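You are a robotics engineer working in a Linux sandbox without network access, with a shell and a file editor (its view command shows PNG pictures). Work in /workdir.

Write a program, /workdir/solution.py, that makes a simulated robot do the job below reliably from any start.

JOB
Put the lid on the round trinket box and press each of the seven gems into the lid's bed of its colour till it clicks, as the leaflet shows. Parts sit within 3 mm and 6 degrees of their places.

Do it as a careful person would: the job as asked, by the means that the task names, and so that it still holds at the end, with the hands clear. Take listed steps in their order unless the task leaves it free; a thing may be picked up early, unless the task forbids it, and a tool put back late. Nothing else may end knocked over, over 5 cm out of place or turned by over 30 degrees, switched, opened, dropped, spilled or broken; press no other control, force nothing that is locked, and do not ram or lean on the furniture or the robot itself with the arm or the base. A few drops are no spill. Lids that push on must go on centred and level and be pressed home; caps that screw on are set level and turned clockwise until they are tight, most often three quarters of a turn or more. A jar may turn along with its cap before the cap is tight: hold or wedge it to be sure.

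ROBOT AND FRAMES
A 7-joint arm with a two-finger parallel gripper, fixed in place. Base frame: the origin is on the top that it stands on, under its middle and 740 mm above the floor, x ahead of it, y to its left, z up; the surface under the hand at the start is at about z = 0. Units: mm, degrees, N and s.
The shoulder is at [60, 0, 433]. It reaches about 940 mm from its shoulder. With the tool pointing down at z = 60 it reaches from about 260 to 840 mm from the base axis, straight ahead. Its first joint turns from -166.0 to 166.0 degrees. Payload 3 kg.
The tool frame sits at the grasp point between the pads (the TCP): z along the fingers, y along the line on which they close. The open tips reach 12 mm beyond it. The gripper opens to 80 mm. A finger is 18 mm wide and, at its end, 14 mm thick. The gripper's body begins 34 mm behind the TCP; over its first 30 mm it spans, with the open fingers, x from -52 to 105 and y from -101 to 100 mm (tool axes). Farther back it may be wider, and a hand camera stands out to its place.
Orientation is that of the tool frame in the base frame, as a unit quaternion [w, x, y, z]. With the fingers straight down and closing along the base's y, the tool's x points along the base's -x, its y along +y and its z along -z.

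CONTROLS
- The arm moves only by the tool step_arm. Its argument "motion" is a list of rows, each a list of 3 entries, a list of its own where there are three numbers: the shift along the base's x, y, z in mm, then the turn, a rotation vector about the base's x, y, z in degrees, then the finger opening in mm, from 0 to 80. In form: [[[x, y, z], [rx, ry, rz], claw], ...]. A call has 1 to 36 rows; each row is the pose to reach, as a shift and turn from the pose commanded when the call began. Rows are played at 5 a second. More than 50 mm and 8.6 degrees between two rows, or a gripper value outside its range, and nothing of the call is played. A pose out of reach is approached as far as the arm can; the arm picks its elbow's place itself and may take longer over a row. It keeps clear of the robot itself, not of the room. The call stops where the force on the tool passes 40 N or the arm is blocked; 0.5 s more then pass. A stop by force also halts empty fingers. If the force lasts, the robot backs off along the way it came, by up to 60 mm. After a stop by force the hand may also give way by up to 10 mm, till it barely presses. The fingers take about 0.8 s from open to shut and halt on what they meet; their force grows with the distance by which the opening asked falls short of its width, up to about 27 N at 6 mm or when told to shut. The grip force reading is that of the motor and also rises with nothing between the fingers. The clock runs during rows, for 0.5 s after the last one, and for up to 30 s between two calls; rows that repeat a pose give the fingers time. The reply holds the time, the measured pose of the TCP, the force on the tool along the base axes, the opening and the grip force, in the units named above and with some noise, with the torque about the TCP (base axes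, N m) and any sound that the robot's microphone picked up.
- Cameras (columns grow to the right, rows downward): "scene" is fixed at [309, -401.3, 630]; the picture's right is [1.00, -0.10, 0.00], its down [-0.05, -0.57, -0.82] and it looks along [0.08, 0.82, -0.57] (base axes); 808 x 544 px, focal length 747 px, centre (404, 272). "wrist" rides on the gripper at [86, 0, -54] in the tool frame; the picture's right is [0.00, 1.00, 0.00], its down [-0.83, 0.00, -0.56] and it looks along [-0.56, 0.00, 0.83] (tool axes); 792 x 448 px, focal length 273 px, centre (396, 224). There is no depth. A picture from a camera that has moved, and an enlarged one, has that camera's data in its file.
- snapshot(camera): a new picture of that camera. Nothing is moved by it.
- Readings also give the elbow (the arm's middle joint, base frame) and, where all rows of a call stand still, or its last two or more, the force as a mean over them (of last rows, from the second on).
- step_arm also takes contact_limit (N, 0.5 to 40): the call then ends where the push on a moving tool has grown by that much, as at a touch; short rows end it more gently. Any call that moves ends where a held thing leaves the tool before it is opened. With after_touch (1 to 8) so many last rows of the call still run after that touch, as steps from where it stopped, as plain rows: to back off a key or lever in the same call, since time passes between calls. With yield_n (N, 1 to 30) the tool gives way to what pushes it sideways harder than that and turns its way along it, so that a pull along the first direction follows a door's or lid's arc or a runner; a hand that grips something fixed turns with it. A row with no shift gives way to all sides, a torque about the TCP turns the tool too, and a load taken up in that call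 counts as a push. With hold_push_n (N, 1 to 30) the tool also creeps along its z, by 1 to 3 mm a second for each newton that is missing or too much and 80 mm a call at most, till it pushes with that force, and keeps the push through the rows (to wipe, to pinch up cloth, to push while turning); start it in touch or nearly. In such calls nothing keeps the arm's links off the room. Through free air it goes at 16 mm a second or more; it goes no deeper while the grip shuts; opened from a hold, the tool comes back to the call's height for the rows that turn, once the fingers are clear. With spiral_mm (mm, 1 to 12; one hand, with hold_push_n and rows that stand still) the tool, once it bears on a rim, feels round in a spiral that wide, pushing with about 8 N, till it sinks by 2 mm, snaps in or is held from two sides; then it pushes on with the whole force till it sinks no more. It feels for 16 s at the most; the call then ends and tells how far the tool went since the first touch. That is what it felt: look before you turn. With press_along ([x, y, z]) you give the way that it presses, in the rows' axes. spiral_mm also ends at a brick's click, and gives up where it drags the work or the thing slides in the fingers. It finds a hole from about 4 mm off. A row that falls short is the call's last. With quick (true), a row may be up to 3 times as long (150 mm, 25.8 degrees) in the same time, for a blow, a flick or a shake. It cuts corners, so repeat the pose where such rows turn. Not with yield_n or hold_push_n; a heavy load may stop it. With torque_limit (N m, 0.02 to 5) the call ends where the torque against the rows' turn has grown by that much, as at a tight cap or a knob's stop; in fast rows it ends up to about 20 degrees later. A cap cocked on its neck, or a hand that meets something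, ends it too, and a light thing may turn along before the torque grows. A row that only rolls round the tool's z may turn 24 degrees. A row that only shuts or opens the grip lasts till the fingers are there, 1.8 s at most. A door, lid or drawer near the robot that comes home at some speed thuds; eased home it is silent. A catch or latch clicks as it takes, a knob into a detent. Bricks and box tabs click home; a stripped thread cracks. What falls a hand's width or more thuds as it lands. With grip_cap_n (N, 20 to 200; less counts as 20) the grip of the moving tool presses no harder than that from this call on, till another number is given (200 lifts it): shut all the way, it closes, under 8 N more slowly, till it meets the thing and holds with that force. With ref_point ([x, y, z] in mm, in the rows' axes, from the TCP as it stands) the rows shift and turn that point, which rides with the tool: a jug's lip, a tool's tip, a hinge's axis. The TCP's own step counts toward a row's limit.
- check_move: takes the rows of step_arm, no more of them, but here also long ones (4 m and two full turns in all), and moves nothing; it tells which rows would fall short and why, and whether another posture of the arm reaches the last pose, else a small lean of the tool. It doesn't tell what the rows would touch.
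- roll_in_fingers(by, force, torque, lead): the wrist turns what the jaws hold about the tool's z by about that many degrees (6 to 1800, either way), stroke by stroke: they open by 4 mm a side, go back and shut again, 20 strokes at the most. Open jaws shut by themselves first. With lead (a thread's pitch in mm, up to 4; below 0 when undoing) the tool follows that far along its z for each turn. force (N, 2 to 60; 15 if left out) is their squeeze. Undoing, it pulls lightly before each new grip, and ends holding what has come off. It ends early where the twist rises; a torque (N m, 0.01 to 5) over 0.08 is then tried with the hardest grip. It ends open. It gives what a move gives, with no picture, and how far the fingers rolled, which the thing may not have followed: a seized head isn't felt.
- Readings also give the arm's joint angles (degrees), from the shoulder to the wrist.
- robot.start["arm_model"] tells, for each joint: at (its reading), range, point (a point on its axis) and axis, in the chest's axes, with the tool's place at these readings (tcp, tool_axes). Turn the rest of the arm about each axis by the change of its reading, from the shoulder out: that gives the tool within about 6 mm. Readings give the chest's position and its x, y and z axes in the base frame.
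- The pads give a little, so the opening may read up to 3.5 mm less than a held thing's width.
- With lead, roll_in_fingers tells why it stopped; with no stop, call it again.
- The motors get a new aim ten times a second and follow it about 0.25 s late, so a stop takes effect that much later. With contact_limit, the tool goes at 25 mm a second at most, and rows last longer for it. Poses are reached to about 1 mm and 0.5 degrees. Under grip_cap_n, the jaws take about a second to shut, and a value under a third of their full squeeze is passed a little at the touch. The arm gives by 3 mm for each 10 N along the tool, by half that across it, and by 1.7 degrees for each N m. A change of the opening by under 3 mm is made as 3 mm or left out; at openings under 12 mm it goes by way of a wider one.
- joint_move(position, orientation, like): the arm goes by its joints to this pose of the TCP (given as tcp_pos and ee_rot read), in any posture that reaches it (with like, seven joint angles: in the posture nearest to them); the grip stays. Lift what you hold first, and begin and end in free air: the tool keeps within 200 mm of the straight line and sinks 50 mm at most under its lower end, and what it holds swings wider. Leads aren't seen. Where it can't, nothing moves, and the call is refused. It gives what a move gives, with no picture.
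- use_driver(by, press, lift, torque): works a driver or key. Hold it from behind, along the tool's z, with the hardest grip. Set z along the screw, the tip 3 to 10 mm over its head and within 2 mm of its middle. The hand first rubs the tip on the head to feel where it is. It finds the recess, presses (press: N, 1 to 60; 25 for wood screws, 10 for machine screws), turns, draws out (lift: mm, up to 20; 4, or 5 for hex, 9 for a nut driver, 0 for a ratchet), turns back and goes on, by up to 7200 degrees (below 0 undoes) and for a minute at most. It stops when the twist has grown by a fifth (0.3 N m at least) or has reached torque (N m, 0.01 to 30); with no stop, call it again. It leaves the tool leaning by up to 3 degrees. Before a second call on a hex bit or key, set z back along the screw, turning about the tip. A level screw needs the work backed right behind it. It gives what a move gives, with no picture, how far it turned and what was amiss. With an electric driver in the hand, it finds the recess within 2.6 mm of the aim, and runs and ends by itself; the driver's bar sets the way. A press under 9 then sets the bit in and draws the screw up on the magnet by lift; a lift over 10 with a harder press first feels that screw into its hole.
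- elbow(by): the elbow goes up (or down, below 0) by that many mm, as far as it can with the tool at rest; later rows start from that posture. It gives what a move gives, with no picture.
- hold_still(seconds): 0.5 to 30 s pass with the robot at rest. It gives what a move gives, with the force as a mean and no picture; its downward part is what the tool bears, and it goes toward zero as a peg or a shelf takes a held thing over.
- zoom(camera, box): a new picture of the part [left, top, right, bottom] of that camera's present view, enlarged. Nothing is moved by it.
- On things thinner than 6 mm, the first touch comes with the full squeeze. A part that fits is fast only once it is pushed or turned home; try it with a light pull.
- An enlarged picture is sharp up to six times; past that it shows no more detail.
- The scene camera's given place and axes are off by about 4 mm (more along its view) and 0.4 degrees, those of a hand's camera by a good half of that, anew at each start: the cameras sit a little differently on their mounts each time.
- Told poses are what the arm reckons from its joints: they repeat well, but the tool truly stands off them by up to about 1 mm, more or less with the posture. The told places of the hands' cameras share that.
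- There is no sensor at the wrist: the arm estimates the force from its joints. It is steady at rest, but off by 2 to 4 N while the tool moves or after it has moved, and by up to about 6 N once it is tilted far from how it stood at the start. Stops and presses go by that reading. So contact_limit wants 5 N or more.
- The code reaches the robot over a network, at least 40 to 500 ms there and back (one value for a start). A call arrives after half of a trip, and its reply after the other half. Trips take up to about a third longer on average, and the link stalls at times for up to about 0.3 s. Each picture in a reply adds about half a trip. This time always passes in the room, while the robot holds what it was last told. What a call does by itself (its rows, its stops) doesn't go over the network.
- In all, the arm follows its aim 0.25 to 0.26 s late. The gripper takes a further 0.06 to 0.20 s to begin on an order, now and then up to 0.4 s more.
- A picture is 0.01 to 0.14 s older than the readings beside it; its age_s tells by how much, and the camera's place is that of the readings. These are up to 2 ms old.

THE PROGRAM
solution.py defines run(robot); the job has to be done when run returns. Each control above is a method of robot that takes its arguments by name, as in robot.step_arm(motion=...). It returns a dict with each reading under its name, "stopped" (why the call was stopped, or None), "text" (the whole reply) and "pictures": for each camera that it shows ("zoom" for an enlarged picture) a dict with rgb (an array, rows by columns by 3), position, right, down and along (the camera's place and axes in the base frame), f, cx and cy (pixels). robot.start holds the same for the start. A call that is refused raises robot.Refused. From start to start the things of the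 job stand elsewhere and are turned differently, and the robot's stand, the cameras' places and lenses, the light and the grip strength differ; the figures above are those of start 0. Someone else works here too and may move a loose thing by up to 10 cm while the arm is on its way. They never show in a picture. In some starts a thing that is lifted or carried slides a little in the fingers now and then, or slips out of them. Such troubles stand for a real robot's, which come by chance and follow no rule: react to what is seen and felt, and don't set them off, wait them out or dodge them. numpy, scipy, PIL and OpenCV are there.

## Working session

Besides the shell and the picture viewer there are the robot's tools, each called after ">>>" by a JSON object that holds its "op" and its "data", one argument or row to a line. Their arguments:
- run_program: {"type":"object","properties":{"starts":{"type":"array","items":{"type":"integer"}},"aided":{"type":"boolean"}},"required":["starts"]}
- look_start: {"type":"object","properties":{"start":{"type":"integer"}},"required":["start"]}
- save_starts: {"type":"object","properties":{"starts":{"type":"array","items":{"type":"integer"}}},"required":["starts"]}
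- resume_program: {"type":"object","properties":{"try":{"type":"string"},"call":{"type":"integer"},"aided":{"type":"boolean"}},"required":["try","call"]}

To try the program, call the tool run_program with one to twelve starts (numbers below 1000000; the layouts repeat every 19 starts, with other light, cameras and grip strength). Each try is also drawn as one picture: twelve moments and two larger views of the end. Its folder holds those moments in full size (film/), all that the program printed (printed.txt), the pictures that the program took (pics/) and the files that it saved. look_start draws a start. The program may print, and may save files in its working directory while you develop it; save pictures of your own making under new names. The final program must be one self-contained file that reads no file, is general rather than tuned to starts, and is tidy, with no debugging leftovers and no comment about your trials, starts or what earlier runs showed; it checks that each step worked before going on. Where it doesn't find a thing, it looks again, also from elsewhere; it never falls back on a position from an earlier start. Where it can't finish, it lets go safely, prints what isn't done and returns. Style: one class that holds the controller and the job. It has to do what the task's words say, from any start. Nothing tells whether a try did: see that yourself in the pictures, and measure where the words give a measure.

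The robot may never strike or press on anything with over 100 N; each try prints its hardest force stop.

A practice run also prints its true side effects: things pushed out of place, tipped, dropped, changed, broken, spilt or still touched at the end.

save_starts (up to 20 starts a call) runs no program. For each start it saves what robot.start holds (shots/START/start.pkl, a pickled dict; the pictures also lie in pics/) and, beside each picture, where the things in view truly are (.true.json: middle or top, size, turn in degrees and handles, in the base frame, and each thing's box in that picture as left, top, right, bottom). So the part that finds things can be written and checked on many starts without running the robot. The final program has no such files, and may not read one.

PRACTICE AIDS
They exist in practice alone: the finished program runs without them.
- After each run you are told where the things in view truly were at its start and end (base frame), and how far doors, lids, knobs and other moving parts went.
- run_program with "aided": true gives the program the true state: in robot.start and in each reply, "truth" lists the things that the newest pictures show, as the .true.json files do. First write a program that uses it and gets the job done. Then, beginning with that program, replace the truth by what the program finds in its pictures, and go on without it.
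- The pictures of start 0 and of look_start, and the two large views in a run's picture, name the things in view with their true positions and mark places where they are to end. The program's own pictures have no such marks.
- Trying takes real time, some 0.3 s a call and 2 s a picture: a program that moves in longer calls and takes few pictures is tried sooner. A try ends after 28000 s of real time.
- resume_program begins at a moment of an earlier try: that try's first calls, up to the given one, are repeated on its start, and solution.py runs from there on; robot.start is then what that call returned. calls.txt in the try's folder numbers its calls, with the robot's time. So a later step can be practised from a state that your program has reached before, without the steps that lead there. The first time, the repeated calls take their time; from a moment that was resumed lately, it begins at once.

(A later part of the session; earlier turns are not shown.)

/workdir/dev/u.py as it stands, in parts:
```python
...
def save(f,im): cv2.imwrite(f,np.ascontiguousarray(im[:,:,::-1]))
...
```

View /tmp/s245.png

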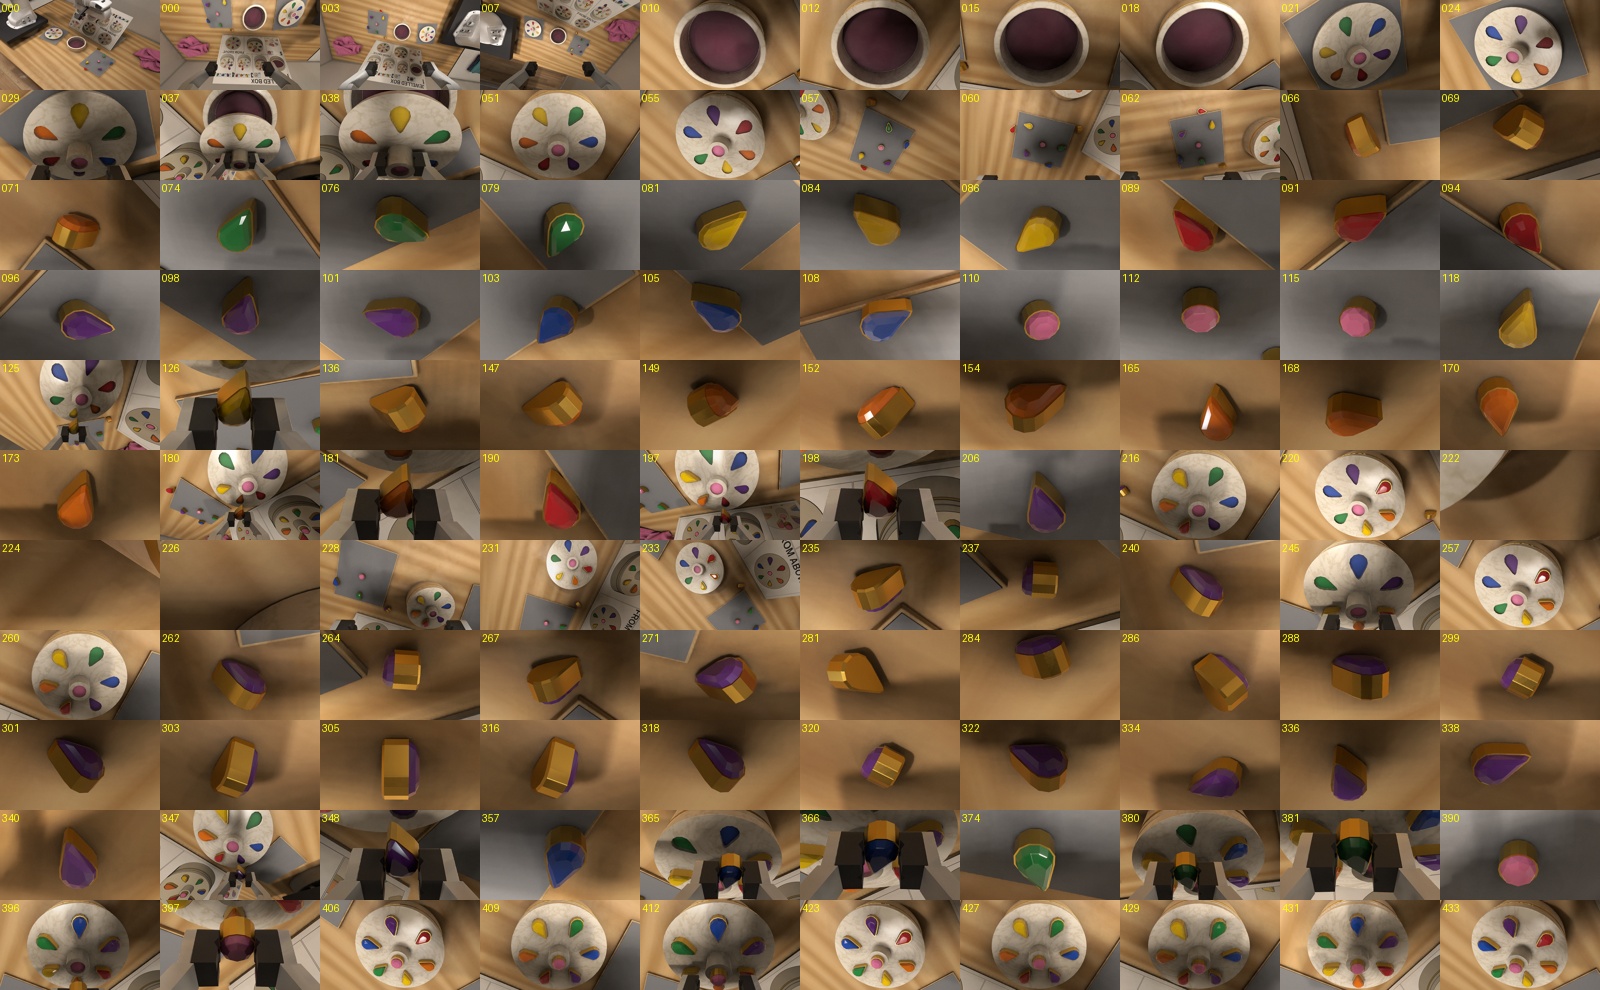

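View /workdir/runs/057_start242/pics/000_scene.png

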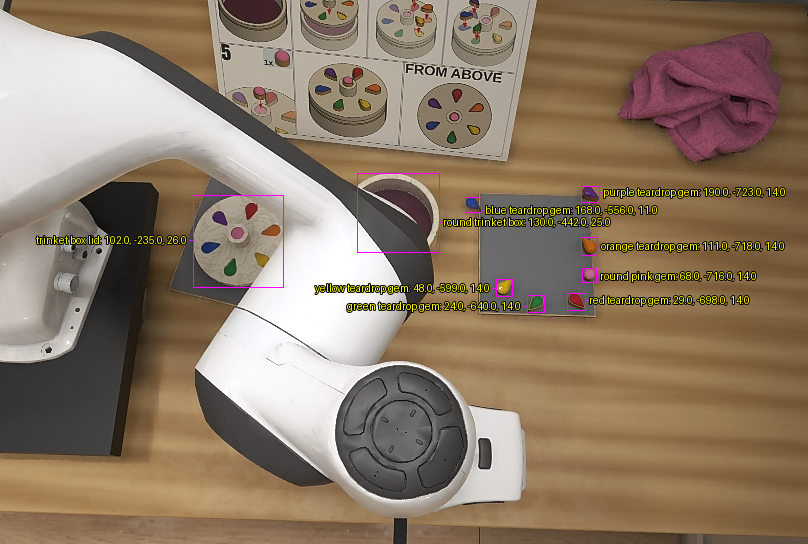

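```bash
cd /workdir && cat > /tmp/multi.py <<'E'
import glob,os
from PIL import Image, ImageDraw
def sheet(starts,out,cols=14,w=120):
    h=w*448//792; rows=[]
    for s in starts:
        fs=[f for f in sorted(glob.glob(f'/workdir/runs/056_start{s}/pics/*.png'))]
        fs=fs[:0]+fs[8:18]+fs[36:]
        rows+=[(s,fs[i:i+cols]) for i in range(0,len(fs),cols)]
    S=Image.new('RGB',(w*cols,h*len(rows)))
    for r,(s,fs) in enumerate(rows):
        for i,f in enumerate(fs):
            im=Image.open(f).convert('RGB').resize((w,h),Image.LANCZOS); ImageDraw.Draw(im).text((2,2),(f'{s}: ' if i==0 else '')+os.path.basename(f)[:3],fill=(255,255,0)); S.paste(im,(w*i,h*r))
    S.save(out)
sheet([236,237,238,239],'/tmp/a.png'); sheet([240,241,242,243],'/tmp/b.png'); sheet([244,246,253],'/tmp/c.png')
E
python /tmp/multi.py
```

```text
(no output)
```

View /tmp/a.png

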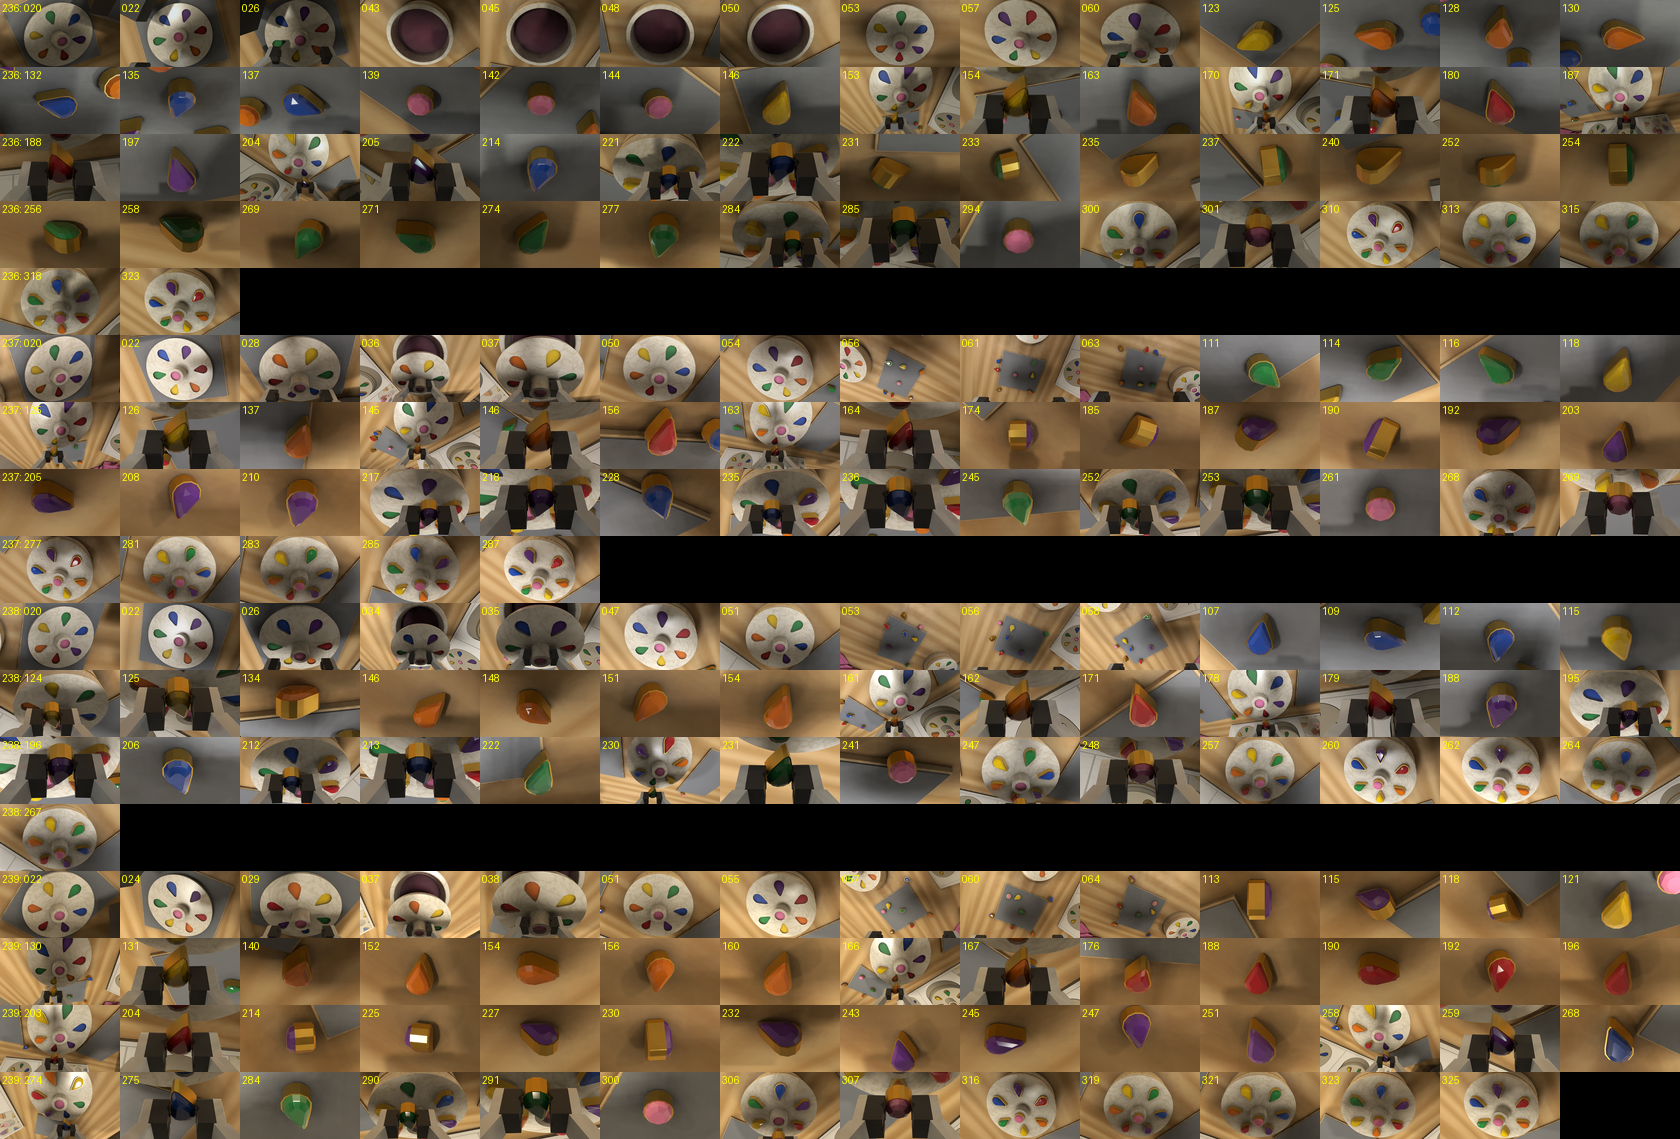

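View /tmp/b.png

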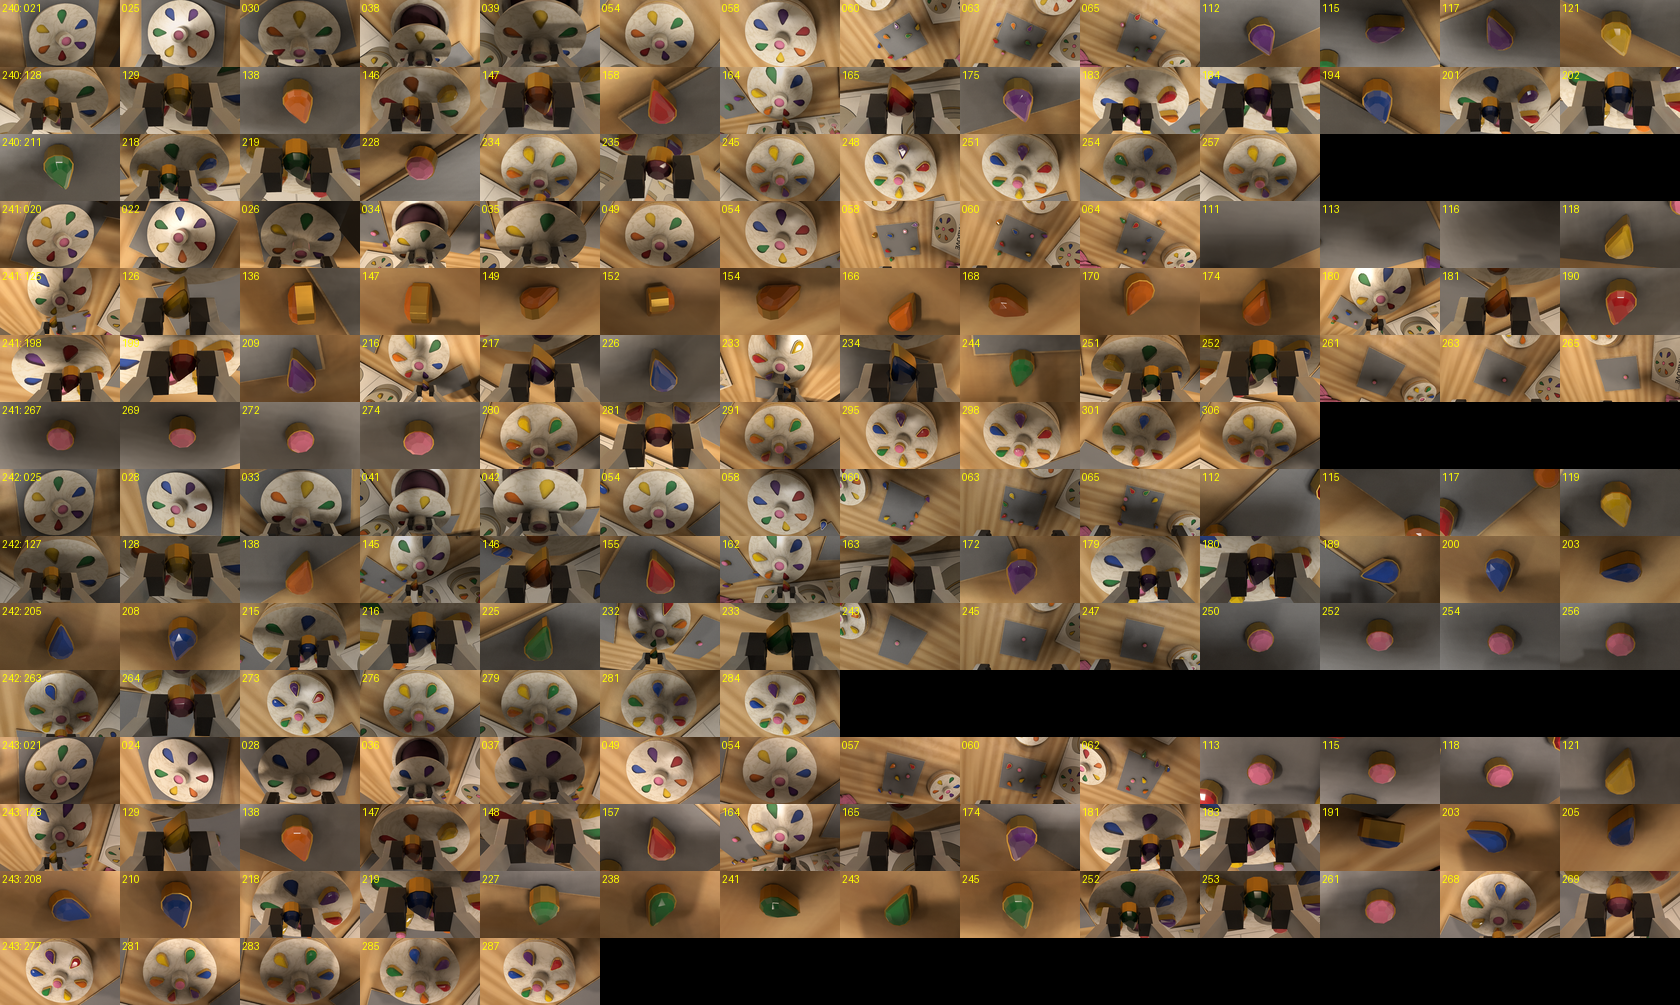

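View /tmp/c.png

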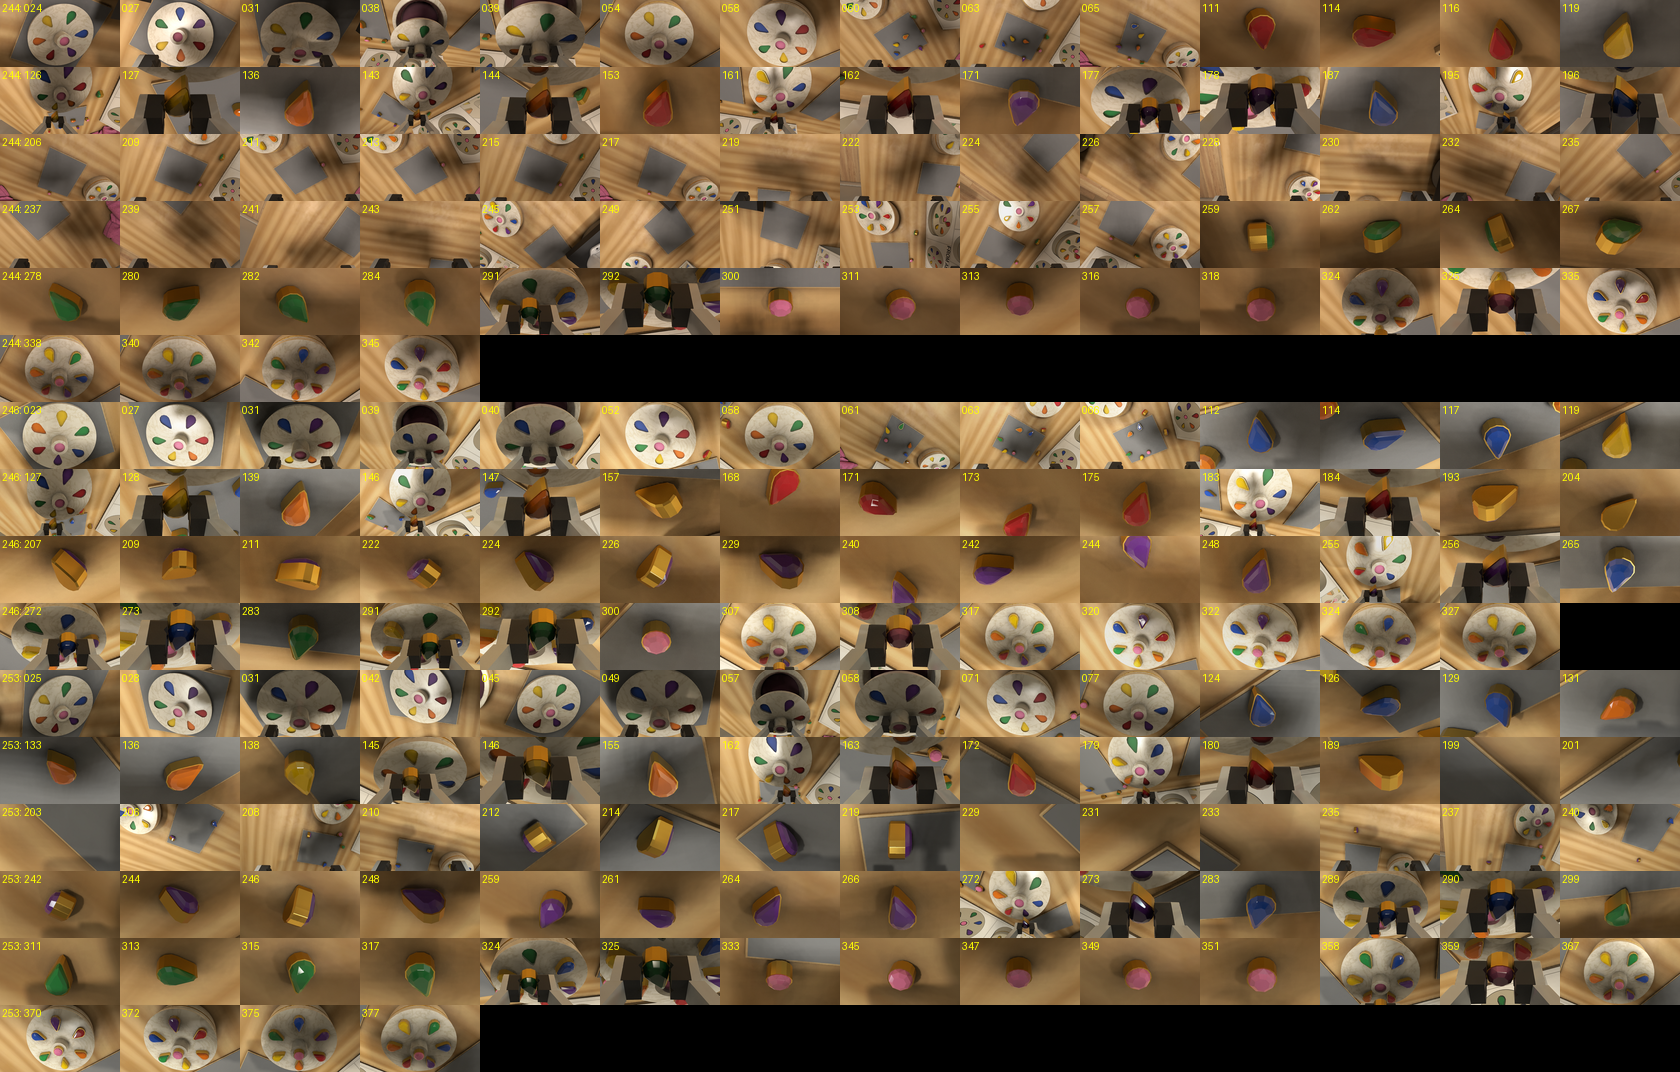

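```bash
cd /workdir && python - <<'E'
from PIL import Image, ImageDraw
import glob
names=['000_scene','060','063','065','206','209','255','257','259']
S=Image.new('RGB',(1590,900))
for i,n in enumerate(names):
    f=sorted(glob.glob(f'runs/056_start244/pics/{n}*.png'))[0]
    im=Image.open(f).convert('RGB').resize((530,300),Image.LANCZOS); ImageDraw.Draw(im).text((2,2),n,fill=(255,255,0)); S.paste(im,(530*(i%3),300*(i//3)))
S.save('/tmp/d.png')
E
sed -n '/def find_gem/,/def settled/p' solution.py; sed -n '/def gem_spots/,/^    def [a-z_]*(self, [a-z]*, [a-z]*):$/p' solution.py | head -50
```

```text
    def find_gem(self, colour, near):
        """Look for a gem where it was last known to be, then ever further afield; at last go by an unsure sighting."""
        places = [near, self.row[:3, 3], self.box[:3, 3]] + list(apply(self.row, [
            (-20, -180, 0), (-250, -200, 0), (140, -10, 0), (140, -180, 0), (-360, -10, 0), (-90, 50, 0)]))
        for place in places + places[:3]:
            if colour not in self.gems:
                self.survey(place * [1, 1, 0], 160)
        if colour not in self.gems and colour in self.guesses:
            self.gems[colour] = self.guesses[colour]
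        return colour in self.gems

    def settled(self, colour):
    def gem_spots(self, views, middle, radius):
        """Places near the middle at which two views show something small and vivid."""
        count = int(radius) + 1
        cells = (middle * [1, 1, 0] + grid(*[np.linspace(-radius, radius, count)] * 2, [0])).reshape(count, count, 3)
        cells[..., 2] = self.ground(cells) + 9
        maps = []
        for view in views:
            patches = (self.sample(view, self.gem_pixels(view).astype(np.float32), cells) > 0.5).astype(np.uint8)
            _, labels, stats, _ = cv2.connectedComponentsWithStats(patches)
            small = patches * (stats[labels, cv2.CC_STAT_AREA] < 600)
            maps.append(cv2.GaussianBlur(small.astype(np.float32), (0, 0), 2.5))
        maps = np.sort(maps, axis=0)
        score = np.where(maps[-2] > 0.25, maps.mean(0), 0)
        sheet = apply(inverse(self.leaflet), cells)
        score[(np.abs(sheet[..., 0]) < 215) & (sheet[..., 1] > 0)] = 0
        spots = []
        while score.max() > 0 and len(spots) < 14:
            spots.append(cells[np.unravel_index(score.argmax(), score.shape)])
            score[np.linalg.norm((cells - spots[-1])[..., :2], axis=2) < 19] = 0
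        return spots

    def tangent_planes(self, views, place, floors):
        """Planes through each camera that touch the vivid patch at the place: normals and offsets."""
        normals, offsets = [], []
        for view in views:
            scale = view["f"] / np.linalg.norm(place - view["camera"][:3, 3])
            brush = cv2.getStructuringElement(cv2.MORPH_ELLIPSE, (int(0.5 * scale) * 2 + 1,) * 2)
            mask = cv2.morphologyEx(self.gem_pixels(view, floors), cv2.MORPH_CLOSE, brush)
            labels = cv2.connectedComponents(cv2.morphologyEx(mask, cv2.MORPH_OPEN, brush))[1]
            rows, columns = np.nonzero(labels)
            apart = np.linalg.norm(np.c_[columns, rows] - self.pixels(view, place), axis=1) / scale
            votes = np.bincount(labels[rows, columns], apart < 10, minlength=1)
            if votes.max() < 25 * scale ** 2:
                continue
            patch = np.c_[columns, rows][(labels[rows, columns] == votes.argmax()) & (apart < 24)]
            rays = self.rays(view, cv2.convexHull(patch.astype(np.float32))[:, 0])
            middle = unit(rays.mean(0))
            sides = ring(1, 0, 24) @ turn(swing(UP, middle)).T
            planes = unit(sides - middle * (sides @ rays.T / (rays @ middle)).max(1, keepdims=True))
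            normals.append(planes), offsets.append(planes @ view["camera"][:3, 3])
        return (np.vstack(normals), np.concatenate(offsets)) if len(normals) > 1 else None

    @staticmethod
    def fill_planes(shape, rotations, normals, offsets):
        """The places at which a gem, turned each way, best touches the planes, and its misfit there."""
        ways = (normals @ rotations).astype(np.float32).reshape(-1, 3)
        extent = np.full(len(ways), -np.inf, np.float32)
        for corner in np.vstack([shape["setting"], shape["stone"]]).astype(np.float32):
            np.maximum(extent, ways @ corner, out=extent)
        room = offsets - extent.reshape(len(rotations), -1)
```

View /tmp/d.png

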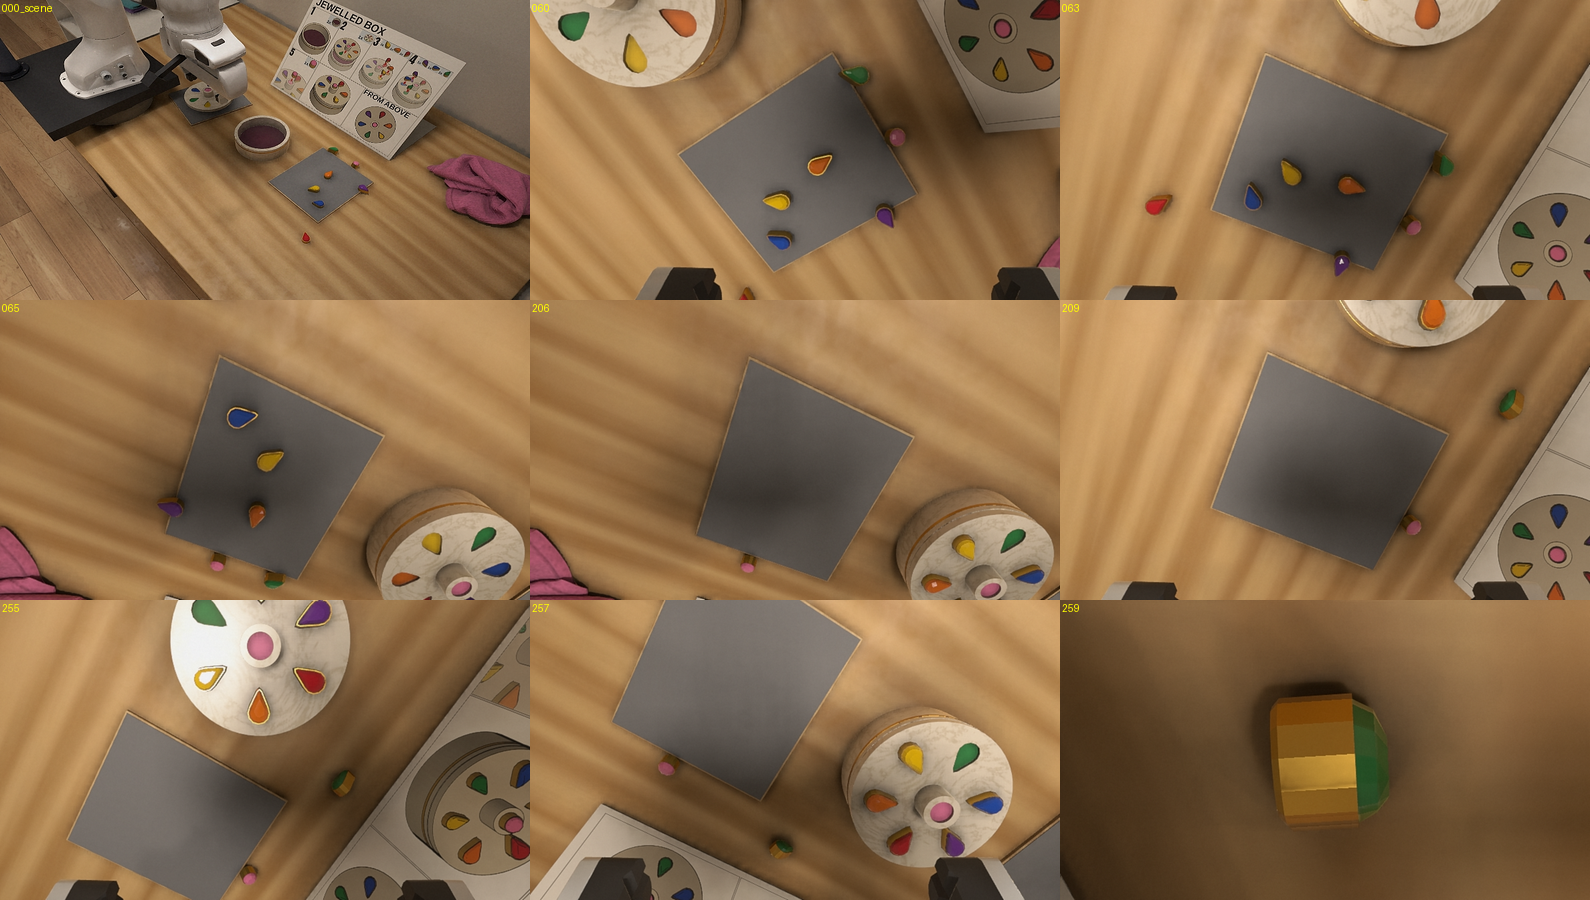

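```bash
cd /workdir && cmp solution.py bak/final_v5.py && echo "solution.py is the tested build"; python -m py_compile solution.py && echo compiles; grep -nE "^(import|from|class) " solution.py; grep -nE "open\(|pickle|truth|np\.load|imread|imwrite|TODO|practice|trial|debug" solution.py; grep -n "print(" solution.py; grep -nE "^\s*#" solution.py | cut -c1-130
```

```text
solution.py is the tested build
compiles
5:import itertools
6:from functools import partial
8:import cv2
9:import numpy as np
10:from scipy.spatial import ConvexHull
11:from scipy.spatial.transform import Rotation
322:class JewelBox:
540:            print("The wrist could not be turned back:", refusal)
1625:            print(f"{step.__name__} broke off: {error}")
1651:        print(f"Not done: {'; '.join(undone)}." if undone else "The lid is on and all seven gems are in their beds.")
114:# The robot: shoulder axis, stand, and the hand as boxes (low corner, high corner) in the tool frame.
125:# The ways in which the hand may lean when it lets a gem go, as (pitch, roll).
139:# Colours as (log red/green, log green/blue), with grey at the origin.
210:# The lid's frame lies in the middle of its top face, with the red bed along +y.
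229:# The leaning leaflet's frame lies in the middle of its lower edge; these ways lead across it and up it.
237:# Points on the things that the hand has to keep clear of.
248:# What each thing looks like from afar: (kind of surface, points in its frame, weight).
345:    # ---------------------------------------------------------------- the arm
448:    # ---------------------------------------------------------------- keeping clear of things
554:    # ---------------------------------------------------------------- taking pictures
628:    # ---------------------------------------------------------------- reading pictures
786:    # ---------------------------------------------------------------- gems in pictures
917:    # ---------------------------------------------------------------- finding the things
1074:    # ---------------------------------------------------------------- taking and letting go
1109:    # ---------------------------------------------------------------- the lid
1245:    # ---------------------------------------------------------------- taking a gem
1362:            # Squeezed from end to end, a lying teardrop may roll up onto its tip.
1370:    # ---------------------------------------------------------------- freeing a gem that cannot be gripped
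1444:    # ---------------------------------------------------------------- putting a gem down to take it anew
1478:    # ---------------------------------------------------------------- seating a gem
1594:    # ---------------------------------------------------------------- the job
```

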